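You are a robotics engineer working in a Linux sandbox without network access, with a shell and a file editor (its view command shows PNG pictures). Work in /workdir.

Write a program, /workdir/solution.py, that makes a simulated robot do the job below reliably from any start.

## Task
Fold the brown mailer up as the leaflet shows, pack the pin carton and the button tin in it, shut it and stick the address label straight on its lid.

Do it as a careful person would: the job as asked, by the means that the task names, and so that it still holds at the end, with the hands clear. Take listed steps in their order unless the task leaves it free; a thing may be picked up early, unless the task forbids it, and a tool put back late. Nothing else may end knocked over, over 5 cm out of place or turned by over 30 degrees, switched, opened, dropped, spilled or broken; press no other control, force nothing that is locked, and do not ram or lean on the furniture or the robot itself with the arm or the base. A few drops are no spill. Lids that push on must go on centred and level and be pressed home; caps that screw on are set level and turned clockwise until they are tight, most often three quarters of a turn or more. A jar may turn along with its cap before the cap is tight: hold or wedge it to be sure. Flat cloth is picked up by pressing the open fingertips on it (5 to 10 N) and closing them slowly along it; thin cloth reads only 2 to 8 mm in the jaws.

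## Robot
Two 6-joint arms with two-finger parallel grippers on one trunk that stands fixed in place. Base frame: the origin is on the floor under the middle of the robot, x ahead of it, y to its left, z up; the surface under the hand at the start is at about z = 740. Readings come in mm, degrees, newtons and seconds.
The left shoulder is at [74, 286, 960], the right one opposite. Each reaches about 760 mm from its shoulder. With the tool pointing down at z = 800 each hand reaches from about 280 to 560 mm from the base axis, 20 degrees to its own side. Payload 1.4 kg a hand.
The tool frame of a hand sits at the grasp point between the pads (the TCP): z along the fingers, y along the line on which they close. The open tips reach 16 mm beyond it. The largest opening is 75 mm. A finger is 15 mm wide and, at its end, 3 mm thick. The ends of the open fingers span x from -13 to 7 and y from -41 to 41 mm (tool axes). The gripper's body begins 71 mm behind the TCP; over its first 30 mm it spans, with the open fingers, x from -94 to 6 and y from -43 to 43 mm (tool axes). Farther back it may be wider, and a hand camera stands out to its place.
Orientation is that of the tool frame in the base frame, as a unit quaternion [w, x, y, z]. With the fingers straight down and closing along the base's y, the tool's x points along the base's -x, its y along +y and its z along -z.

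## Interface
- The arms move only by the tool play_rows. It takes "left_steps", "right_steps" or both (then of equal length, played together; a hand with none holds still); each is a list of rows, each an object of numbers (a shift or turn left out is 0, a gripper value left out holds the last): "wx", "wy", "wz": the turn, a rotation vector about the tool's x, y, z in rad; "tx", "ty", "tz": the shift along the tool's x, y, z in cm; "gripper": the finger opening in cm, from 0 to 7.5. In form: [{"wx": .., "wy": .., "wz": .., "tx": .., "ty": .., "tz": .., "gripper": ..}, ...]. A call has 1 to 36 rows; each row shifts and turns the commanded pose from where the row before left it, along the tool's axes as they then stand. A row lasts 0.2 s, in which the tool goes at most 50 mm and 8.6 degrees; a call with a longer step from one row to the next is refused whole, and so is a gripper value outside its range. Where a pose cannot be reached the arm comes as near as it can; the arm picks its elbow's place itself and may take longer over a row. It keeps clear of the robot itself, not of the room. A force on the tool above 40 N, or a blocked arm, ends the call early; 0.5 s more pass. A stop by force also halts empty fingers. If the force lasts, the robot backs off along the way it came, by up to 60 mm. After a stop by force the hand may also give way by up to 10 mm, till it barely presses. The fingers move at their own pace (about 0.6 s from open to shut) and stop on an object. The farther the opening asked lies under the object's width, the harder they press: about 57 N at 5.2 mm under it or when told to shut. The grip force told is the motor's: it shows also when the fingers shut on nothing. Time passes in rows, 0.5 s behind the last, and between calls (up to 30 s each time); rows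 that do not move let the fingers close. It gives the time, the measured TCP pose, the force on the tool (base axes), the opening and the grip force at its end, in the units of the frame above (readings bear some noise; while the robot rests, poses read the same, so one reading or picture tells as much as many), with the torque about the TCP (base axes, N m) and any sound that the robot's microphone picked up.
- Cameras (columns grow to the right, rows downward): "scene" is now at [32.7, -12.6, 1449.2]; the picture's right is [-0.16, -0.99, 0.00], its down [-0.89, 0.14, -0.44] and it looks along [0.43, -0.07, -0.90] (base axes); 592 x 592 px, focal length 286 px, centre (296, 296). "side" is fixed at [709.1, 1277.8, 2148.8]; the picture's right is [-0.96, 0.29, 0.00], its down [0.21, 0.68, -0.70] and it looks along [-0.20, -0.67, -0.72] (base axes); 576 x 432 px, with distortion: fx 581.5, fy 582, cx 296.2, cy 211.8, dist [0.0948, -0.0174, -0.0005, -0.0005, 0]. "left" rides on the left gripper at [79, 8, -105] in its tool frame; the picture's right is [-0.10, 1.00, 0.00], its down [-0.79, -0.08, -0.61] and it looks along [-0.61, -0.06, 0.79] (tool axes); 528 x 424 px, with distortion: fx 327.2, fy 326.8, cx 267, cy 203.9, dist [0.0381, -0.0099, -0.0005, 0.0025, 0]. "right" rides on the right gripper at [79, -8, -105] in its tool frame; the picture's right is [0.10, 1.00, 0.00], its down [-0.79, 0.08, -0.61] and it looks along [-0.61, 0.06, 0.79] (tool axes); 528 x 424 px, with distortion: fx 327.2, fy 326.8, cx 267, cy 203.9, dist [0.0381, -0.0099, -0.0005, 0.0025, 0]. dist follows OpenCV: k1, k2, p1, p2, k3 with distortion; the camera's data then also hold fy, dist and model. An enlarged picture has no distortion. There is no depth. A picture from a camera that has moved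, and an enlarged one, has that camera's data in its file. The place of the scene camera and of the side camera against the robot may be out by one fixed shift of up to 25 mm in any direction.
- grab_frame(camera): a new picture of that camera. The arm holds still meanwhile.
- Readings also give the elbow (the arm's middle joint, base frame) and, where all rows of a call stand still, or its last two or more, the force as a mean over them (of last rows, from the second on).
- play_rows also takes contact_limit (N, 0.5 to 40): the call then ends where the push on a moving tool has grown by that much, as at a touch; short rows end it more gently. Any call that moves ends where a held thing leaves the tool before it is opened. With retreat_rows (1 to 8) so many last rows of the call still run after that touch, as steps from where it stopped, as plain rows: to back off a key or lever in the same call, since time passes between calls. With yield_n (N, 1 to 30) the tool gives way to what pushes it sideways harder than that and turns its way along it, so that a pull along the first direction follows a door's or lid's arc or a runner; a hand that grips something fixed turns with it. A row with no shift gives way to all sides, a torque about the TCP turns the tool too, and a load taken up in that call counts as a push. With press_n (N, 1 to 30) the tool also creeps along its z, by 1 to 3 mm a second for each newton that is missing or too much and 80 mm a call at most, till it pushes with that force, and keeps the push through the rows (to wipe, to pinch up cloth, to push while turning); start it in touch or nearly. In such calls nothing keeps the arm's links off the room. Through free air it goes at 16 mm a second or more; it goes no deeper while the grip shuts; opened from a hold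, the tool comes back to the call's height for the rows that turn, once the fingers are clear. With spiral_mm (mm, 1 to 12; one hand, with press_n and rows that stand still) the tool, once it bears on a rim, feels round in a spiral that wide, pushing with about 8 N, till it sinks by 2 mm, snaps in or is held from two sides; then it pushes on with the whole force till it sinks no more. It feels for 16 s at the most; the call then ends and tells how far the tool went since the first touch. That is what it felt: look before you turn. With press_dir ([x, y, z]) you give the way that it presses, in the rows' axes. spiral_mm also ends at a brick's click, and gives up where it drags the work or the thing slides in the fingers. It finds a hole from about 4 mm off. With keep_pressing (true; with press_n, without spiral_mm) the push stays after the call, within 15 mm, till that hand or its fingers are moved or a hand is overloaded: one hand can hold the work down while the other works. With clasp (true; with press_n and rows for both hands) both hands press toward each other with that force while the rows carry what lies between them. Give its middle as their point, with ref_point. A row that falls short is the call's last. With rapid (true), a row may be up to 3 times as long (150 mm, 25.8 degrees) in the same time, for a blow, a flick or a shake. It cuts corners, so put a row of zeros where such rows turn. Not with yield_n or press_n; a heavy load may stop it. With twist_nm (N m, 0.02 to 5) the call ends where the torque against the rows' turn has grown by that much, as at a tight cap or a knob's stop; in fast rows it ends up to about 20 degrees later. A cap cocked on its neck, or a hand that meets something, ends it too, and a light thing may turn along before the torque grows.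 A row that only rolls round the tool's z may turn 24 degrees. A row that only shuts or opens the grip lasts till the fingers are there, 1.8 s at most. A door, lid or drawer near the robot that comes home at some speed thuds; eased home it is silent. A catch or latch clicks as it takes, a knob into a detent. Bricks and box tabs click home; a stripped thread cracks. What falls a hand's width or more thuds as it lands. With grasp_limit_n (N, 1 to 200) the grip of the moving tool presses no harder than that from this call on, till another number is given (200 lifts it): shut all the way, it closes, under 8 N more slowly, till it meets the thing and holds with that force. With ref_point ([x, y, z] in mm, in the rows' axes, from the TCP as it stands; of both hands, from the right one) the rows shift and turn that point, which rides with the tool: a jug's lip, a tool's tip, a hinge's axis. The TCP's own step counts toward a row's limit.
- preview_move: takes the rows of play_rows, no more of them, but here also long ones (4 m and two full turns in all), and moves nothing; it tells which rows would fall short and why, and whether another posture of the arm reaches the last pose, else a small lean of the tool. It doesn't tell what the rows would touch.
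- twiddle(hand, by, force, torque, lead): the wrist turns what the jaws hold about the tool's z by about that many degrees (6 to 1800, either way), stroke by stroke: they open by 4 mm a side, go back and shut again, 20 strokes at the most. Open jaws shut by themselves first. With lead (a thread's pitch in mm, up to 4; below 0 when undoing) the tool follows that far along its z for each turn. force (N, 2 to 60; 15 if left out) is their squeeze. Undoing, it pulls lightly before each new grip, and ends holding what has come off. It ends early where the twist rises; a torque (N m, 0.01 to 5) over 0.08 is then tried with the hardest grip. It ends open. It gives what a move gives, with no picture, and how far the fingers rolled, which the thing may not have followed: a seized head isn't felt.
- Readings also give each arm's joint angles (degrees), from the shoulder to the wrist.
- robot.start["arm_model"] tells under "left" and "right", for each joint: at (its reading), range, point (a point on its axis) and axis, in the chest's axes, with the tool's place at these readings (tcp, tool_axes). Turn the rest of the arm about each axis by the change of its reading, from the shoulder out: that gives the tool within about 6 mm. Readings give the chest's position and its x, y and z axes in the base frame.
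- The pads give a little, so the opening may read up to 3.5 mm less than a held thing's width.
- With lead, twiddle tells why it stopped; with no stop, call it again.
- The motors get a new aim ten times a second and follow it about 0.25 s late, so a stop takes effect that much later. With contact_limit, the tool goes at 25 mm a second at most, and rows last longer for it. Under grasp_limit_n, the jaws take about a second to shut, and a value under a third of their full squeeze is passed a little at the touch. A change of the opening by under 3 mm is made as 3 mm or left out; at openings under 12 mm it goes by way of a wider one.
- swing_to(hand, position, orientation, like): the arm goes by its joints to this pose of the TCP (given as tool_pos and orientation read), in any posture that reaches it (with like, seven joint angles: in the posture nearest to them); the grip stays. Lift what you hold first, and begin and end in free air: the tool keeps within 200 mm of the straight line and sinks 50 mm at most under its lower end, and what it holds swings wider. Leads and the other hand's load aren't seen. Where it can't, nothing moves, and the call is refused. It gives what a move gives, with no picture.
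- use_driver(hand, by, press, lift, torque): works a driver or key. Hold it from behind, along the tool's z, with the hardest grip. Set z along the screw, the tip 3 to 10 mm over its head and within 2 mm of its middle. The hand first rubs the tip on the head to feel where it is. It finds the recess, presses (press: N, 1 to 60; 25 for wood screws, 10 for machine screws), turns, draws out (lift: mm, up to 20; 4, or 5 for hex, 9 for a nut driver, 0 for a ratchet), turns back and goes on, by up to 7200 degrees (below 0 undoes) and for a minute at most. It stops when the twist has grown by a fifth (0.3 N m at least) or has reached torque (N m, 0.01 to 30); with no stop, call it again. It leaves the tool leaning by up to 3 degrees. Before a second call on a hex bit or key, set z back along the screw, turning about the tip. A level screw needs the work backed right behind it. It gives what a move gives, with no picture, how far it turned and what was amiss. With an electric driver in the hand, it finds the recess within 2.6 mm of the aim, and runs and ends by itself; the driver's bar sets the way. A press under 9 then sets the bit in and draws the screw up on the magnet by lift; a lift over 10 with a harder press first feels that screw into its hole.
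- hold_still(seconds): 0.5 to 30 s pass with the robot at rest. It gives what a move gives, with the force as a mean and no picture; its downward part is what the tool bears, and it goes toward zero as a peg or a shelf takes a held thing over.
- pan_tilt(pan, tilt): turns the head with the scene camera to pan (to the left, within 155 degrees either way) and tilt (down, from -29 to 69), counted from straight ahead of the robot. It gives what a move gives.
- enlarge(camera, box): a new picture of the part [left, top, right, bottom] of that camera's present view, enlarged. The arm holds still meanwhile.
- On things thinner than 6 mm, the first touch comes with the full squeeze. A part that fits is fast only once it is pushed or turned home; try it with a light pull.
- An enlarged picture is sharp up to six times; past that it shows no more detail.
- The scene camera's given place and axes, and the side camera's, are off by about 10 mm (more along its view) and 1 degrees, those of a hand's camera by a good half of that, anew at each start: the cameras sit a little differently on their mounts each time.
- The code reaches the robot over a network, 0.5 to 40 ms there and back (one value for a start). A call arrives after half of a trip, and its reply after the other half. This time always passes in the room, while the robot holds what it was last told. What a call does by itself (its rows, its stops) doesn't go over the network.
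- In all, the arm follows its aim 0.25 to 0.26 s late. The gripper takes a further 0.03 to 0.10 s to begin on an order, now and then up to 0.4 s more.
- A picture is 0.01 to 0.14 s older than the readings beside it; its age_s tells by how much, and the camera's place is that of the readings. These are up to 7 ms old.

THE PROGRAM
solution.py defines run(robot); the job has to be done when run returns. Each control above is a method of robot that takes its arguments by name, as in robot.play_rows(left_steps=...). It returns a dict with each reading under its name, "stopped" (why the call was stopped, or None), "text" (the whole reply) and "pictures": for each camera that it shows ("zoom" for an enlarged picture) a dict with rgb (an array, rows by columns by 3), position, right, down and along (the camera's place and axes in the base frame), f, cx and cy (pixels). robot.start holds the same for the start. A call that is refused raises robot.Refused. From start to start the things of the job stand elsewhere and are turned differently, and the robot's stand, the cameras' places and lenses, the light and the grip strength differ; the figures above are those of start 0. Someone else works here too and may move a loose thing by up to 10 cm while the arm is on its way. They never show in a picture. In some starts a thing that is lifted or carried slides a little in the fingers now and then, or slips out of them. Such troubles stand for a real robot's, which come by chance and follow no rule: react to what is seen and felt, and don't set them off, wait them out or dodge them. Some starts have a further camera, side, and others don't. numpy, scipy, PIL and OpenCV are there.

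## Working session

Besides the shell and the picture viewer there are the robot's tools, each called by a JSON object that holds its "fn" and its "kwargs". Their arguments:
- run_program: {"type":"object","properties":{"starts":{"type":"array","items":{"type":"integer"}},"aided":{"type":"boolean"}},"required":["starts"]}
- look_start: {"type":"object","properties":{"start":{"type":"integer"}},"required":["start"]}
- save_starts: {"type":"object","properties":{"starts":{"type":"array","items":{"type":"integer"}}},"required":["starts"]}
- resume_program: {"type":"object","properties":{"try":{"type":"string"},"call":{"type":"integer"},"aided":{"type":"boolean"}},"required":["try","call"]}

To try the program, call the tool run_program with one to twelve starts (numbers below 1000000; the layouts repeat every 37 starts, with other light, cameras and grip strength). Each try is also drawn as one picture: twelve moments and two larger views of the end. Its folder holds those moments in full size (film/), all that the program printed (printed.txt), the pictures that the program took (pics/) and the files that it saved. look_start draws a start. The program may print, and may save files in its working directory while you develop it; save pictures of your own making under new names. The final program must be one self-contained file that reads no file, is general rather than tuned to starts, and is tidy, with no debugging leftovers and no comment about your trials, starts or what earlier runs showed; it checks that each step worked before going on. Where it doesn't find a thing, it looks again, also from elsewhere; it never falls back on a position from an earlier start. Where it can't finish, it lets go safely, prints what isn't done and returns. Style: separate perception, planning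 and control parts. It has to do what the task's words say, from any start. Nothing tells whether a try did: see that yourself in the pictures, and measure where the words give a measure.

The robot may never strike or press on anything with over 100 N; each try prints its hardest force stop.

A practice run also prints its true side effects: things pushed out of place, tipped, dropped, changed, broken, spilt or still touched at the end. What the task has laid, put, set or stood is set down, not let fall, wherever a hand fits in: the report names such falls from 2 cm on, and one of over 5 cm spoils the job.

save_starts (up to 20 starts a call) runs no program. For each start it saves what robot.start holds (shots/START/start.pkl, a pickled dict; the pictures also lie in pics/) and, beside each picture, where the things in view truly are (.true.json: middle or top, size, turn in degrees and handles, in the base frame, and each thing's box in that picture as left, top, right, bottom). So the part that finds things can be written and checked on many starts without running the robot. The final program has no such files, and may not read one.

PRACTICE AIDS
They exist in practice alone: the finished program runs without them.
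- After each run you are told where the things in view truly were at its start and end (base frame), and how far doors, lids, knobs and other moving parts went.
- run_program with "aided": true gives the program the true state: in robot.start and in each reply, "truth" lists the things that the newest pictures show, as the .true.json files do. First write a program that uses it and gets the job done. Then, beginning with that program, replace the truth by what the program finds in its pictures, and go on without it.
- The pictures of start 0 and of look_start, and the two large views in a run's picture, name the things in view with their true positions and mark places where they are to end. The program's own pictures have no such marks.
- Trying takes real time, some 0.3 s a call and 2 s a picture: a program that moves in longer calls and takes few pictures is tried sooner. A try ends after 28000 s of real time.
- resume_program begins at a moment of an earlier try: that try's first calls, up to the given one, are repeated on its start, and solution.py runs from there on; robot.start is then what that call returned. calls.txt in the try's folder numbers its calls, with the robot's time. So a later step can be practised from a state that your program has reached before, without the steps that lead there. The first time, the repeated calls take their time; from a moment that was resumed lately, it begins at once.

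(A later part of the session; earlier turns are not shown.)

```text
truly, at the start (base frame, mm): brown mailer middle [477.0, 18.0, 741.0], turned 25.0 degrees; pin carton middle [464.0, 425.0, 748.0], turned -135.0 degrees; brown mailer inside top [476.0, 22.0, 743.0], turned 25.0 degrees; button tin middle [345.0, 390.0, 748.0], turned -103.0 degrees; address label middle [347.0, -266.0, 815.0], turned -119.0 degrees; brown mailer left inner wall middle [308.0, -60.0, 741.0], turned to 0.0 degrees (shut 90.0, open 0.0); brown mailer left wall top middle [337.0, -47.0, 741.0], turned to 0.0 degrees (shut 90.0, open 0.0); brown mailer left outer wall middle [366.0, -33.0, 741.0], turned to -0.0 degrees (shut 90.0, open 0.0); brown mailer left back ear middle [340.0, 44.0, 741.0], turned to 0.0 degrees (shut 90.0, open 0.0); brown mailer tuck flap middle [376.0, 238.0, 741.0], turned to -0.0 degrees (shut 90.0, open 0.0); brown mailer left front ear middle [408.0, -104.0, 741.0], turned to -0.0 degrees (shut 90.0, open 0.0); brown mailer left lid wing middle [315.0, 125.0, 741.0], turned to 0.0 degrees (shut 90.0, open 0.0); brown mailer lid middle [409.0, 167.0, 741.0], turned to -0.0 degrees (shut 90.0, open 0.0); brown mailer back wall middle [443.0, 93.0, 741.0], turned to -0.0 degrees (shut 90.0, open 0.0); brown mailer right lid wing middle [502.0, 211.0, 741.0], turned to 0.0 degrees (shut 90.0, open 0.0); brown mailer front wall middle [512.0, -57.0, 741.0], turned to 0.0 degrees (shut 90.0, open 0.0)
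truly, at the end (base frame, mm): brown mailer middle [433.0, 0.0, 741.0], turned -90.0 degrees; pin carton middle [436.0, 31.0, 751.0], turned 179.0 degrees; brown mailer inside top [437.0, 0.0, 743.0], turned -90.0 degrees; button tin middle [430.0, -34.0, 751.0], turned 179.0 degrees; address label middle [438.0, -22.0, 799.0], turned -90.0 degrees; label feeder middle [382.0, -286.0, 777.0], turned -119.0 degrees; brown mailer right wall top middle [433.0, -90.0, 800.0], turned to 81.6 degrees (shut 90.0, open 0.0); brown mailer right front ear middle [403.0, -90.0, 769.0], turned to 89.5 degrees (shut 90.0, open 0.0); brown mailer left wall top middle [434.0, 91.0, 800.0], turned to 83.2 degrees (shut 90.0, open 0.0); brown mailer left front ear middle [403.0, 90.0, 769.0], turned to 89.5 degrees (shut 90.0, open 0.0)
truly, parts that move: brown mailer left inner wall turns from 90 (shut) to 0 (open) degrees: 0 at the start, 0 to 107.9 on the way, 96.1 at the end; brown mailer left wall top turns from 90 (shut) to 0 (open) degrees: 0 at the start, 0 to 98.6 on the way, 83.2 at the end; brown mailer left outer wall turns from 90 (shut) to 0 (open) degrees: -0 at the start, -0.3 to 90.4 on the way, 89.6 at the end; brown mailer left back ear turns from 90 (shut) to 0 (open) degrees: 0 at the start, -54.5 to 147 on the way, 89.5 at the end; brown mailer tuck flap turns from 90 (shut) to 0 (open) degrees: -0 at the start, -2 to 116 on the way, 88 at the end; brown mailer left front ear turns from 90 (shut) to 0 (open) degrees: -0 at the start, -10.3 to 144.2 on the way, 89.5 at the end; brown mailer left lid wing turns from 90 (shut) to 0 (open) degrees: 0 at the start, -0.5 to 172 on the way, 102 at the end; brown mailer lid turns from 90 (shut) to 0 (open) degrees: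 -0 at the start, -3.6 to 91.5 on the way, 91.5 at the end

start 205: the program ran to its end; ended at 477 s after 221 calls; force stops 0; side effects: none; picture: runs/156_start205/film.png
truly, at the start (base frame, mm): brown mailer middle [414.0, 108.0, 741.0], turned -159.0 degrees; pin carton middle [608.0, 319.0, 748.0], turned -65.0 degrees; brown mailer inside top [415.0, 104.0, 743.0], turned -159.0 degrees; button tin middle [398.0, 484.0, 748.0], turned 80.0 degrees; address label middle [401.0, -271.0, 815.0], turned -72.0 degrees; brown mailer right inner wall middle [240.0, 41.0, 741.0], turned to -0.0 degrees (shut 90.0, open 0.0); brown mailer right wall top middle [269.0, 52.0, 741.0], turned to -0.0 degrees (shut 90.0, open 0.0); brown mailer right back ear middle [337.0, -9.0, 741.0], turned to 0.0 degrees (shut 90.0, open 0.0); brown mailer right outer wall middle [299.0, 64.0, 741.0], turned to -0.0 degrees (shut 90.0, open 0.0); brown mailer front wall middle [384.0, 185.0, 741.0], turned to 0.0 degrees (shut 90.0, open 0.0); brown mailer right lid wing middle [377.0, -83.0, 741.0], turned to 0.0 degrees (shut 90.0, open 0.0); brown mailer left front ear middle [490.0, 225.0, 741.0], turned to -0.0 degrees (shut 90.0, open 0.0); brown mailer right front ear middle [278.0, 143.0, 741.0], turned to -0.0 degrees (shut 90.0, open 0.0); brown mailer back wall middle [444.0, 30.0, 741.0], turned to -0.0 degrees (shut 90.0, open 0.0); brown mailer left outer wall middle [528.0, 152.0, 741.0], turned to -0.0 degrees (shut 90.0, open 0.0); brown mailer lid middle [473.0, -46.0, 741.0], turned to -0.0 degrees (shut 90.0, open 0.0)
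truly, at the end (base frame, mm): brown mailer middle [414.0, 108.0, 741.0], turned -159.0 degrees; pin carton middle [608.0, 319.0, 748.0], turned -65.0 degrees; brown mailer inside top [415.0, 104.0, 743.0], turned -159.0 degrees; button tin middle [398.0, 484.0, 748.0], turned 80.0 degrees; address label middle [401.0, -271.0, 815.0], turned -72.0 degrees; label feeder middle [439.0, -258.0, 777.0], turned -72.0 degrees; brown mailer front wall middle [384.0, 185.0, 741.0], turned to 0.0 degrees (shut 90.0, open 0.0); brown mailer right front ear middle [278.0, 143.0, 741.0], turned to -0.0 degrees (shut 90.0, open 0.0); brown mailer left front ear middle [490.0, 225.0, 741.0], turned to -0.0 degrees (shut 90.0, open 0.0)
truly, parts that move: brown mailer right inner wall turns from 90 (shut) to 0 (open) degrees: -0 at the start, -0 to -0 on the way, -0 at the end; brown mailer right wall top turns from 90 (shut) to 0 (open) degrees: -0 at the start, -0 to -0 on the way, -0 at the end; brown mailer right back ear turns from 90 (shut) to 0 (open) degrees: 0 at the start, 0 to 0 on the way, 0 at the end; brown mailer right outer wall turns from 90 (shut) to 0 (open) degrees: -0 at the start, -0 to -0 on the way, -0 at the end; brown mailer front wall turns from 90 (shut) to 0 (open) degrees: 0 at the start, 0 to 0 on the way, 0 at the end; brown mailer right lid wing turns from 90 (shut) to 0 (open) degrees: 0 at the start, 0 to 0 on the way, 0 at the end; brown mailer left front ear turns from 90 (shut) to 0 (open) degrees: -0 at the start, -0 to -0 on the way, -0 at the end; brown mailer right front ear turns from 90 (shut) to 0 (open) degrees: -0 at the start, -0 to -0 on the way, -0 at the end
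Stopped: the pin carton is not to be seen. Not done: finding the things, laying the mailer out, raising the front and back walls, turning the ears in, closing the sides, packing the button tin, packing the pin carton, folding the right wing, folding the tuck flap, folding the left wing, shutting the lid, sticking the label on, seeing that the lid stays shut.

start 206: the program ran to its end; ended at 2154 s after 844 calls; force stops 1, the hardest at 46 N; side effects: none; picture: runs/156_start206/film.png
truly, at the start (base frame, mm): brown mailer middle [498.0, 199.0, 741.0], turned 162.0 degrees; pin carton middle [581.0, 404.0, 748.0], turned -127.0 degrees; brown mailer inside top [497.0, 195.0, 743.0], turned 162.0 degrees; button tin middle [404.0, 391.0, 748.0], turned -38.0 degrees; address label middle [611.0, -226.0, 815.0], turned -78.0 degrees; brown mailer right lid wing middle [349.0, 74.0, 741.0], turned to 0.0 degrees (shut 90.0, open 0.0); brown mailer tuck flap middle [423.0, -31.0, 741.0], turned to -0.0 degrees (shut 90.0, open 0.0); brown mailer right inner wall middle [321.0, 257.0, 741.0], turned to -0.0 degrees (shut 90.0, open 0.0); brown mailer right wall top middle [351.0, 247.0, 741.0], turned to -0.0 degrees (shut 90.0, open 0.0); brown mailer right front ear middle [415.0, 312.0, 741.0], turned to -0.0 degrees (shut 90.0, open 0.0); brown mailer lid middle [447.0, 43.0, 741.0], turned to -0.0 degrees (shut 90.0, open 0.0); brown mailer right outer wall middle [382.0, 237.0, 741.0], turned to -0.0 degrees (shut 90.0, open 0.0); brown mailer right back ear middle [365.0, 157.0, 741.0], turned to 0.0 degrees (shut 90.0, open 0.0); brown mailer back wall middle [472.0, 120.0, 741.0], turned to -0.0 degrees (shut 90.0, open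 0.0); brown mailer front wall middle [524.0, 278.0, 741.0], turned to 0.0 degrees (shut 90.0, open 0.0); brown mailer left lid wing middle [545.0, 10.0, 741.0], turned to 0.0 degrees (shut 90.0, open 0.0)
truly, at the end (base frame, mm): brown mailer middle [392.0, 13.0, 741.0], turned -81.0 degrees; pin carton middle [386.0, 44.0, 751.0], turned -171.0 degrees; brown mailer inside top [395.0, 13.0, 743.0], turned -81.0 degrees; button tin middle [393.0, -19.0, 751.0], turned 9.0 degrees; address label middle [398.0, -6.0, 799.0], turned -82.0 degrees; brown mailer left wall top middle [378.0, 102.0, 800.0], turned to 85.5 degrees (shut 90.0, open 0.0); brown mailer left front ear middle [348.0, 97.0, 769.0], turned to 89.5 degrees (shut 90.0, open 0.0); brown mailer left outer wall middle [377.0, 105.0, 771.0], turned to 89.5 degrees (shut 90.0, open 0.0); brown mailer left inner wall middle [378.0, 98.0, 772.0], turned to 93.8 degrees (shut 90.0, open 0.0); brown mailer left back ear middle [407.0, 106.0, 769.0], turned to 89.5 degrees (shut 90.0, open 0.0); brown mailer left lid wing middle [381.0, 90.0, 776.0], turned to 102.0 degrees (shut 90.0, open 0.0); brown mailer right wall top middle [405.0, -76.0, 800.0], turned to 81.7 degrees (shut 90.0, open 0.0); brown mailer right front ear middle [375.0, -81.0, 769.0], turned to 89.5 degrees (shut 90.0, open 0.0)
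truly, parts that move: brown mailer right lid wing turns from 90 (shut) to 0 (open) degrees: 0 at the start, -4.2 to 172 on the way, 101.9 at the end; brown mailer tuck flap turns from 90 (shut) to 0 (open) degrees: -0 at the start, -0 to 116 on the way, 88 at the end; brown mailer right inner wall turns from 90 (shut) to 0 (open) degrees: -0 at the start, -0 to 106.2 on the way, 97.5 at the end; brown mailer right wall top turns from 90 (shut) to 0 (open) degrees: -0 at the start, -0.3 to 98.9 on the way, 81.7 at the end; brown mailer right front ear turns from 90 (shut) to 0 (open) degrees: -0 at the start, -9.1 to 139 on the way, 89.5 at the end; brown mailer lid turns from 90 (shut) to 0 (open) degrees: -0 at the start, -5.2 to 91.5 on the way, 91.5 at the end; brown mailer right outer wall turns from 90 (shut) to 0 (open) degrees: -0 at the start, -0.5 to 90.4 on the way, 89.6 at the end; brown mailer right back ear turns from 90 (shut) to 0 (open) degrees: 0 at the start, -68.2 to 145.2 on the way, 89.5 at the end

start 207: the program ran to its end; ended at 2077 s after 833 calls; force stops 0; side effects: none; picture: runs/156_start207/film.png
truly, at the start (base frame, mm): brown mailer middle [540.0, 83.0, 741.0], turned 138.0 degrees; pin carton middle [472.0, 346.0, 748.0], turned -148.0 degrees; brown mailer inside top [538.0, 80.0, 743.0], turned 138.0 degrees; button tin middle [323.0, 369.0, 748.0], turned 91.0 degrees; address label middle [370.0, -276.0, 815.0], turned -76.0 degrees; brown mailer tuck flap middle [379.0, -98.0, 741.0], turned to -0.0 degrees (shut 90.0, open 0.0); brown mailer right lid wing middle [353.0, 29.0, 741.0], turned to 0.0 degrees (shut 90.0, open 0.0); brown mailer lid middle [431.0, -40.0, 741.0], turned to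 -0.0 degrees (shut 90.0, open 0.0); brown mailer right inner wall middle [401.0, 207.0, 741.0], turned to 0.0 degrees (shut 90.0, open 0.0); brown mailer right wall top middle [425.0, 186.0, 741.0], turned to 0.0 degrees (shut 90.0, open 0.0); brown mailer right back ear middle [401.0, 98.0, 741.0], turned to 0.0 degrees (shut 90.0, open 0.0); brown mailer right outer wall middle [449.0, 165.0, 741.0], turned to -0.0 degrees (shut 90.0, open 0.0); label feeder middle [409.0, -266.0, 777.0], turned -76.0 degrees; brown mailer back wall middle [485.0, 21.0, 741.0], turned to -0.0 degrees (shut 90.0, open 0.0); brown mailer left lid wing middle [507.0, -109.0, 741.0], turned to 0.0 degrees (shut 90.0, open 0.0); brown mailer right front ear middle [510.0, 220.0, 741.0], turned to -0.0 degrees (shut 90.0, open 0.0)
truly, at the end (base frame, mm): brown mailer middle [452.0, -19.0, 741.0], turned -91.0 degrees; pin carton middle [453.0, 13.0, 751.0], turned 178.0 degrees; brown mailer inside top [456.0, -20.0, 743.0], turned -91.0 degrees; button tin middle [450.0, -54.0, 751.0], turned -2.0 degrees; address label middle [455.0, -44.0, 799.0], turned -90.0 degrees; label feeder middle [409.0, -266.0, 777.0], turned -76.0 degrees; brown mailer right wall top middle [450.0, -110.0, 800.0], turned to 81.2 degrees (shut 90.0, open 0.0); brown mailer right front ear middle [419.0, -109.0, 769.0], turned to 89.5 degrees (shut 90.0, open 0.0); brown mailer right outer wall middle [450.0, -113.0, 771.0], turned to 89.6 degrees (shut 90.0, open 0.0); brown mailer right inner wall middle [450.0, -106.0, 772.0], turned to 98.0 degrees (shut 90.0, open 0.0)
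truly, parts that move: brown mailer tuck flap turns from 90 (shut) to 0 (open) degrees: -0 at the start, -0 to 116 on the way, 88 at the end; brown mailer right lid wing turns from 90 (shut) to 0 (open) degrees: 0 at the start, -1.1 to 172 on the way, 102 at the end; brown mailer lid turns from 90 (shut) to 0 (open) degrees: -0 at the start, -3.7 to 91.5 on the way, 91.5 at the end; brown mailer right inner wall turns from 90 (shut) to 0 (open) degrees: 0 at the start, -0.6 to 110.2 on the way, 98 at the end; brown mailer right wall top turns from 90 (shut) to 0 (open) degrees: 0 at the start, -0.9 to 99.1 on the way, 81.2 at the end; brown mailer right back ear turns from 90 (shut) to 0 (open) degrees: 0 at the start, -58.9 to 142.9 on the way, 89.5 at the end; brown mailer right outer wall turns from 90 (shut) to 0 (open) degrees: -0 at the start, -2.5 to 90.4 on the way, 89.6 at the end; brown mailer back wall turns from 90 (shut) to 0 (open) degrees: -0 at the start, -0 to 156.7 on the way, 91 at the end

start 208: the program ran to its end; ended at 2157 s after 880 calls; force stops 0; side effects: none; picture: runs/156_start208/film.png
truly, at the start (base frame, mm): brown mailer middle [521.0, 30.0, 741.0], turned 148.0 degrees; pin carton middle [558.0, 315.0, 748.0], turned 125.0 degrees; brown mailer inside top [519.0, 26.0, 743.0], turned 148.0 degrees; button tin middle [685.0, 337.0, 748.0], turned 10.0 degrees; address label middle [529.0, -298.0, 815.0], turned -112.0 degrees; brown mailer right lid wing middle [347.0, -57.0, 741.0], turned to 0.0 degrees (shut 90.0, open 0.0); brown mailer right back ear middle [381.0, 20.0, 741.0], turned to 0.0 degrees (shut 90.0, open 0.0); brown mailer tuck flap middle [394.0, -177.0, 741.0], turned to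 -0.0 degrees (shut 90.0, open 0.0); brown mailer lid middle [435.0, -110.0, 741.0], turned to -0.0 degrees (shut 90.0, open 0.0); brown mailer right inner wall middle [362.0, 127.0, 741.0], turned to 0.0 degrees (shut 90.0, open 0.0); brown mailer right wall top middle [389.0, 111.0, 741.0], turned to 0.0 degrees (shut 90.0, open 0.0); brown mailer back wall middle [478.0, -41.0, 741.0], turned to -0.0 degrees (shut 90.0, open 0.0); brown mailer right outer wall middle [417.0, 94.0, 741.0], turned to -0.0 degrees (shut 90.0, open 0.0); brown mailer left lid wing middle [523.0, -165.0, 741.0], turned to 0.0 degrees (shut 90.0, open 0.0); brown mailer right front ear middle [467.0, 159.0, 741.0], turned to -0.0 degrees (shut 90.0, open 0.0); brown mailer left back ear middle [575.0, -99.0, 741.0], turned to 0.0 degrees (shut 90.0, open 0.0)
truly, at the end (base frame, mm): brown mailer middle [422.0, -5.0, 741.0], turned -93.0 degrees; pin carton middle [425.0, 22.0, 751.0], turned 170.0 degrees; brown mailer inside top [426.0, -5.0, 743.0], turned -93.0 degrees; button tin middle [412.0, -45.0, 751.0], turned -11.0 degrees; address label middle [425.0, -28.0, 807.0], turned -94.0 degrees; label feeder middle [567.0, -313.0, 777.0], turned -112.0 degrees; brown mailer right wall top middle [418.0, -95.0, 800.0], turned to 81.7 degrees (shut 90.0, open 0.0); brown mailer right front ear middle [387.0, -94.0, 769.0], turned to 89.5 degrees (shut 90.0, open 0.0); brown mailer left wall top middle [426.0, 85.0, 800.0], turned to 83.3 degrees (shut 90.0, open 0.0); brown mailer right outer wall middle [417.0, -99.0, 771.0], turned to 89.6 degrees (shut 90.0, open 0.0)
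truly, parts that move: brown mailer right lid wing turns from 90 (shut) to 0 (open) degrees: 0 at the start, -1.2 to 172 on the way, 102.1 at the end; brown mailer right back ear turns from 90 (shut) to 0 (open) degrees: 0 at the start, -47.8 to 141.3 on the way, 89.5 at the end; brown mailer tuck flap turns from 90 (shut) to 0 (open) degrees: -0 at the start, -0 to 116 on the way, 94.4 at the end; brown mailer lid turns from 90 (shut) to 0 (open) degrees: -0 at the start, -2 to 86.8 on the way, 84.1 at the end; brown mailer right inner wall turns from 90 (shut) to 0 (open) degrees: 0 at the start, 0 to 109.3 on the way, 97.5 at the end; brown mailer right wall top turns from 90 (shut) to 0 (open) degrees: 0 at the start, -0.3 to 98.1 on the way, 81.7 at the end; brown mailer back wall turns from 90 (shut) to 0 (open) degrees: -0 at the start, -0 to 153.4 on the way, 89.1 at the end; brown mailer right outer wall turns from 90 (shut) to 0 (open) degrees: -0 at the start, -2.4 to 90.4 on the way, 89.6 at the end

start 209: the program ran to its end; ended at 2124 s after 835 calls; force stops 0; side effects: none; picture: runs/156_start209/film.png
truly, at the start (base frame, mm): brown mailer middle [448.0, 11.0, 741.0], turned 145.0 degrees; pin carton middle [471.0, 251.0, 748.0], turned 12.0 degrees; brown mailer inside top [446.0, 7.0, 743.0], turned 145.0 degrees; button tin middle [342.0, 237.0, 748.0], turned -178.0 degrees; address label middle [369.0, -484.0, 815.0], turned -51.0 degrees; brown mailer lid middle [355.0, -125.0, 741.0], turned to -0.0 degrees (shut 90.0, open 0.0); brown mailer right lid wing middle [269.0, -66.0, 741.0], turned to 0.0 degrees (shut 90.0, open 0.0); brown mailer tuck flap middle [310.0, -189.0, 741.0], turned to -0.0 degrees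 (shut 90.0, open 0.0); brown mailer back wall middle [401.0, -58.0, 741.0], turned to -0.0 degrees (shut 90.0, open 0.0); brown mailer right back ear middle [308.0, 8.0, 741.0], turned to 0.0 degrees (shut 90.0, open 0.0); brown mailer left lid wing middle [439.0, -184.0, 741.0], turned to 0.0 degrees (shut 90.0, open 0.0); brown mailer left back ear middle [495.0, -121.0, 741.0], turned to 0.0 degrees (shut 90.0, open 0.0); brown mailer right outer wall middle [347.0, 80.0, 741.0], turned to -0.0 degrees (shut 90.0, open 0.0); brown mailer right wall top middle [321.0, 99.0, 741.0], turned to 0.0 degrees (shut 90.0, open 0.0); brown mailer right inner wall middle [295.0, 117.0, 741.0], turned to 0.0 degrees (shut 90.0, open 0.0); brown mailer left outer wall middle [549.0, -59.0, 741.0], turned to -0.0 degrees (shut 90.0, open 0.0)
truly, at the end (base frame, mm): brown mailer middle [405.0, -16.0, 741.0], turned -81.0 degrees; pin carton middle [400.0, 15.0, 751.0], turned 9.0 degrees; brown mailer inside top [409.0, -16.0, 743.0], turned -81.0 degrees; button tin middle [408.0, -49.0, 751.0], turned -172.0 degrees; address label middle [413.0, -35.0, 799.0], turned -81.0 degrees; label feeder middle [401.0, -459.0, 777.0], turned -51.0 degrees; brown mailer right wall top middle [418.0, -106.0, 799.0], turned to 93.1 degrees (shut 90.0, open 0.0); brown mailer right front ear middle [388.0, -110.0, 769.0], turned to 89.5 degrees (shut 90.0, open 0.0); brown mailer right outer wall middle [418.0, -109.0, 771.0], turned to 89.5 degrees (shut 90.0, open 0.0); brown mailer right inner wall middle [417.0, -102.0, 771.0], turned to 86.2 degrees (shut 90.0, open 0.0); brown mailer left wall top middle [391.0, 73.0, 800.0], turned to 81.9 degrees (shut 90.0, open 0.0); brown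 mailer right lid wing middle [417.0, -93.0, 776.0], turned to 102.2 degrees (shut 90.0, open 0.0)
truly, parts that move: brown mailer lid turns from 90 (shut) to 0 (open) degrees: -0 at the start, -4.8 to 91.5 on the way, 91.5 at the end; brown mailer right lid wing turns from 90 (shut) to 0 (open) degrees: 0 at the start, -0.2 to 172 on the way, 102.2 at the end; brown mailer tuck flap turns from 90 (shut) to 0 (open) degrees: -0 at the start, -0.4 to 112.7 on the way, 88 at the end; brown mailer back wall turns from 90 (shut) to 0 (open) degrees: -0 at the start, -0 to 157.6 on the way, 91 at the end; brown mailer right back ear turns from 90 (shut) to 0 (open) degrees: 0 at the start, -62 to 150.1 on the way, 89.5 at the end; brown mailer left lid wing turns from 90 (shut) to 0 (open) degrees: 0 at the start, 0 to 172 on the way, 102 at the end; brown mailer left back ear turns from 90 (shut) to 0 (open) degrees: 0 at the start, -62 to 145.3 on the way, 89.5 at the end; brown mailer right outer wall turns from 90 (shut) to 0 (open) degrees: -0 at the start, -2.3 to 90.4 on the way, 89.5 at the end

start 216: the program ran to its end; ended at 2092 s after 847 calls; force stops 0; side effects: none; picture: runs/156_start216/film.png
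truly, at the start (base frame, mm): brown mailer middle [471.0, -43.0, 741.0], turned -19.0 degrees; pin carton middle [448.0, 346.0, 748.0], turned -122.0 degrees; brown mailer inside top [472.0, -40.0, 743.0], turned -19.0 degrees; button tin middle [352.0, 228.0, 748.0], turned -164.0 degrees; address label middle [350.0, -209.0, 815.0], turned -125.0 degrees; brown mailer left front ear middle [337.0, -84.0, 741.0], turned to -0.0 degrees (shut 90.0, open 0.0); label feeder middle [383.0, -232.0, 777.0], turned -125.0 degrees; brown mailer left outer wall middle [355.0, -4.0, 741.0], turned to -0.0 degrees (shut 90.0, open 0.0); brown mailer left lid wing middle [426.0, 146.0, 741.0], turned to 0.0 degrees (shut 90.0, open 0.0); brown mailer left wall top middle [324.0, 6.0, 741.0], turned to 0.0 degrees (shut 90.0, open 0.0); brown mailer left inner wall middle [294.0, 17.0, 741.0], turned to 0.0 degrees (shut 90.0, open 0.0); brown mailer front wall middle [444.0, -122.0, 741.0], turned to 0.0 degrees (shut 90.0, open 0.0); brown mailer left back ear middle [389.0, 70.0, 741.0], turned to 0.0 degrees (shut 90.0, open 0.0); brown mailer lid middle [523.0, 112.0, 741.0], turned to -0.0 degrees (shut 90.0, open 0.0); brown mailer tuck flap middle [548.0, 186.0, 741.0], turned to -0.0 degrees (shut 90.0, open 0.0); brown mailer back wall middle [497.0, 35.0, 741.0], turned to -0.0 degrees (shut 90.0, open 0.0)
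truly, at the end (base frame, mm): brown mailer middle [437.0, -26.0, 741.0], turned -91.0 degrees; pin carton middle [439.0, 6.0, 751.0], turned 178.0 degrees; brown mailer inside top [441.0, -26.0, 743.0], turned -91.0 degrees; button tin middle [434.0, -60.0, 751.0], turned 178.0 degrees; address label middle [443.0, -43.0, 799.0], turned -89.0 degrees; label feeder middle [383.0, -232.0, 777.0], turned -125.0 degrees; brown mailer right wall top middle [435.0, -116.0, 800.0], turned to 81.7 degrees (shut 90.0, open 0.0); brown mailer right front ear middle [405.0, -116.0, 769.0], turned to 89.5 degrees (shut 90.0, open 0.0); brown mailer right outer wall middle [435.0, -120.0, 771.0], turned to 89.6 degrees (shut 90.0, open 0.0); brown mailer right inner wall middle [435.0, -113.0, 772.0], turned to 97.6 degrees (shut 90.0, open 0.0); brown mailer right lid wing middle [436.0, -104.0, 776.0], turned to 102.1 degrees (shut 90.0, open 0.0)
truly, parts that move: brown mailer left front ear turns from 90 (shut) to 0 (open) degrees: -0 at the start, -10.6 to 143.2 on the way, 89.5 at the end; brown mailer left outer wall turns from 90 (shut) to 0 (open) degrees: -0 at the start, -0.1 to 90.4 on the way, 89.7 at the end; brown mailer left lid wing turns from 90 (shut) to 0 (open) degrees: 0 at the start, -0.6 to 172 on the way, 102 at the end; brown mailer left wall top turns from 90 (shut) to 0 (open) degrees: 0 at the start, 0 to 89.9 on the way, 77 at the end; brown mailer left inner wall turns from 90 (shut) to 0 (open) degrees: 0 at the start, -0.1 to 109.9 on the way, 102.1 at the end; brown mailer front wall turns from 90 (shut) to 0 (open) degrees: 0 at the start, 0 to 141.5 on the way, 89.4 at the end; brown mailer left back ear turns from 90 (shut) to 0 (open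) degrees: 0 at the start, -18.9 to 145.5 on the way, 89.5 at the end; brown mailer lid turns from 90 (shut) to 0 (open) degrees: -0 at the start, -2.1 to 91.5 on the way, 91.5 at the end

start 217: the program ran to its end; ended at 2073 s after 799 calls; force stops 0; side effects: none; picture: runs/156_start217/film.png
truly, at the start (base frame, mm): brown mailer middle [406.0, 107.0, 741.0], turned 49.0 degrees; pin carton middle [443.0, 397.0, 748.0], turned -164.0 degrees; brown mailer inside top [403.0, 109.0, 743.0], turned 49.0 degrees; button tin middle [376.0, 526.0, 748.0], turned -40.0 degrees; address label middle [337.0, -328.0, 815.0], turned -63.0 degrees; brown mailer left inner wall middle [285.0, -35.0, 741.0], turned to 0.0 degrees (shut 90.0, open 0.0); brown mailer left wall top middle [305.0, -11.0, 741.0], turned to 0.0 degrees (shut 90.0, open 0.0); brown mailer left outer wall middle [327.0, 14.0, 741.0], turned to -0.0 degrees (shut 90.0, open 0.0); brown mailer left back ear middle [270.0, 74.0, 741.0], turned to 0.0 degrees (shut 90.0, open 0.0); brown mailer left front ear middle [394.0, -33.0, 741.0], turned to -0.0 degrees (shut 90.0, open 0.0); brown mailer tuck flap middle [222.0, 264.0, 741.0], turned to -0.0 degrees (shut 90.0, open 0.0); brown mailer lid middle [281.0, 214.0, 741.0], turned to -0.0 degrees (shut 90.0, open 0.0); brown mailer right lid wing middle [348.0, 292.0, 741.0], turned to 0.0 degrees (shut 90.0, open 0.0); brown mailer left lid wing middle [214.0, 136.0, 741.0], turned to 0.0 degrees (shut 90.0, open 0.0); brown mailer back wall middle [343.0, 161.0, 741.0], turned to -0.0 degrees (shut 90.0, open 0.0); brown mailer right back ear middle [418.0, 246.0, 741.0], turned to 0.0 degrees (shut 90.0, open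 0.0)
truly, at the end (base frame, mm): brown mailer middle [438.0, 8.0, 741.0], turned -91.0 degrees; pin carton middle [440.0, 40.0, 751.0], turned 179.0 degrees; brown mailer inside top [442.0, 8.0, 743.0], turned -91.0 degrees; button tin middle [437.0, -27.0, 751.0], turned -1.0 degrees; address label middle [444.0, -12.0, 799.0], turned -91.0 degrees; label feeder middle [373.0, -310.0, 777.0], turned -63.0 degrees; brown mailer left wall top middle [439.0, 98.0, 800.0], turned to 80.8 degrees (shut 90.0, open 0.0); brown mailer left front ear middle [409.0, 99.0, 769.0], turned to 89.5 degrees (shut 90.0, open 0.0); brown mailer left outer wall middle [439.0, 102.0, 771.0], turned to 89.6 degrees (shut 90.0, open 0.0)
truly, parts that move: brown mailer left inner wall turns from 90 (shut) to 0 (open) degrees: 0 at the start, -0.1 to 109.5 on the way, 98.4 at the end; brown mailer left wall top turns from 90 (shut) to 0 (open) degrees: 0 at the start, 0 to 98.8 on the way, 80.8 at the end; brown mailer left outer wall turns from 90 (shut) to 0 (open) degrees: -0 at the start, -0.5 to 90.4 on the way, 89.6 at the end; brown mailer left back ear turns from 90 (shut) to 0 (open) degrees: 0 at the start, -49.7 to 141.8 on the way, 89.5 at the end; brown mailer left front ear turns from 90 (shut) to 0 (open) degrees: -0 at the start, -8.9 to 145.3 on the way, 89.5 at the end; brown mailer tuck flap turns from 90 (shut) to 0 (open) degrees: -0 at the start, -0 to 115.9 on the way, 88 at the end; brown mailer lid turns from 90 (shut) to 0 (open) degrees: -0 at the start, -2.5 to 91.5 on the way, 91.5 at the end; brown mailer right lid wing turns from 90 (shut) to 0 (open) degrees: 0 at the start, 0 to 172 on the way, 102.1 at the end

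start 220: the program ran to its end; ended at 2191 s after 892 calls; force stops 1, the hardest at 40 N; side effects: none; picture: runs/156_start220/film.png
truly, at the start (base frame, mm): brown mailer middle [517.0, 130.0, 741.0], turned 51.0 degrees; pin carton middle [589.0, 404.0, 748.0], turned -59.0 degrees; brown mailer inside top [514.0, 132.0, 743.0], turned 51.0 degrees; button tin middle [394.0, 423.0, 748.0], turned -8.0 degrees; address label middle [526.0, -276.0, 815.0], turned -112.0 degrees; brown mailer left inner wall middle [399.0, -15.0, 741.0], turned to 0.0 degrees (shut 90.0, open 0.0); brown mailer tuck flap middle [330.0, 283.0, 741.0], turned to -0.0 degrees (shut 90.0, open 0.0); brown mailer left wall top middle [419.0, 10.0, 741.0], turned to 0.0 degrees (shut 90.0, open 0.0); brown mailer left back ear middle [382.0, 93.0, 741.0], turned to 0.0 degrees (shut 90.0, open 0.0); brown mailer lid middle [390.0, 234.0, 741.0], turned to -0.0 degrees (shut 90.0, open 0.0); brown mailer left outer wall middle [440.0, 35.0, 741.0], turned to -0.0 degrees (shut 90.0, open 0.0); brown mailer left lid wing middle [324.0, 154.0, 741.0], turned to 0.0 degrees (shut 90.0, open 0.0); brown mailer right lid wing middle [455.0, 314.0, 741.0], turned to 0.0 degrees (shut 90.0, open 0.0); brown mailer back wall middle [453.0, 182.0, 741.0], turned to -0.0 degrees (shut 90.0, open 0.0); brown mailer left front ear middle [509.0, -10.0, 741.0], turned to -0.0 degrees (shut 90.0, open 0.0); brown mailer right back ear middle [526.0, 269.0, 741.0], turned to 0.0 degrees (shut 90.0, open 0.0)
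truly, at the end (base frame, mm): brown mailer middle [408.0, -35.0, 741.0], turned -90.0 degrees; pin carton middle [411.0, -3.0, 751.0], turned 0.0 degrees; brown mailer inside top [412.0, -35.0, 743.0], turned -90.0 degrees; button tin middle [408.0, -69.0, 751.0], turned 0.0 degrees; address label middle [411.0, -56.0, 799.0], turned -90.0 degrees; brown mailer right wall top middle [408.0, -125.0, 800.0], turned to 82.4 degrees (shut 90.0, open 0.0); brown mailer right front ear middle [377.0, -125.0, 769.0], turned to 89.5 degrees (shut 90.0, open 0.0); label feeder middle [564.0, -291.0, 777.0], turned -112.0 degrees; brown mailer right outer wall middle [408.0, -128.0, 771.0], turned to 89.6 degrees (shut 90.0, open 0.0); brown mailer right inner wall middle [408.0, -121.0, 772.0], turned to 96.8 degrees (shut 90.0, open 0.0); brown mailer right lid wing middle [409.0, -113.0, 776.0], turned to 101.9 degrees (shut 90.0, open 0.0); brown mailer right back ear middle [438.0, -125.0, 769.0], turned to 89.5 degrees (shut 90.0, open 0.0)
truly, parts that move: brown mailer left inner wall turns from 90 (shut) to 0 (open) degrees: 0 at the start, 0 to 108.3 on the way, 96.9 at the end; brown mailer tuck flap turns from 90 (shut) to 0 (open) degrees: -0 at the start, -0 to 116 on the way, 88 at the end; brown mailer left wall top turns from 90 (shut) to 0 (open) degrees: 0 at the start, -0.2 to 98.8 on the way, 82.4 at the end; brown mailer left back ear turns from 90 (shut) to 0 (open) degrees: 0 at the start, -55.7 to 141.9 on the way, 89.5 at the end; brown mailer lid turns from 90 (shut) to 0 (open) degrees: -0 at the start, -3.2 to 91.5 on the way, 91.5 at the end; brown mailer left outer wall turns from 90 (shut) to 0 (open) degrees: -0 at the start, -0.1 to 90.4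 on the way, 89.6 at the end; brown mailer left lid wing turns from 90 (shut) to 0 (open) degrees: 0 at the start, -1.2 to 172 on the way, 101.9 at the end; brown mailer right lid wing turns from 90 (shut) to 0 (open) degrees: 0 at the start, 0 to 172 on the way, 101.9 at the end
```

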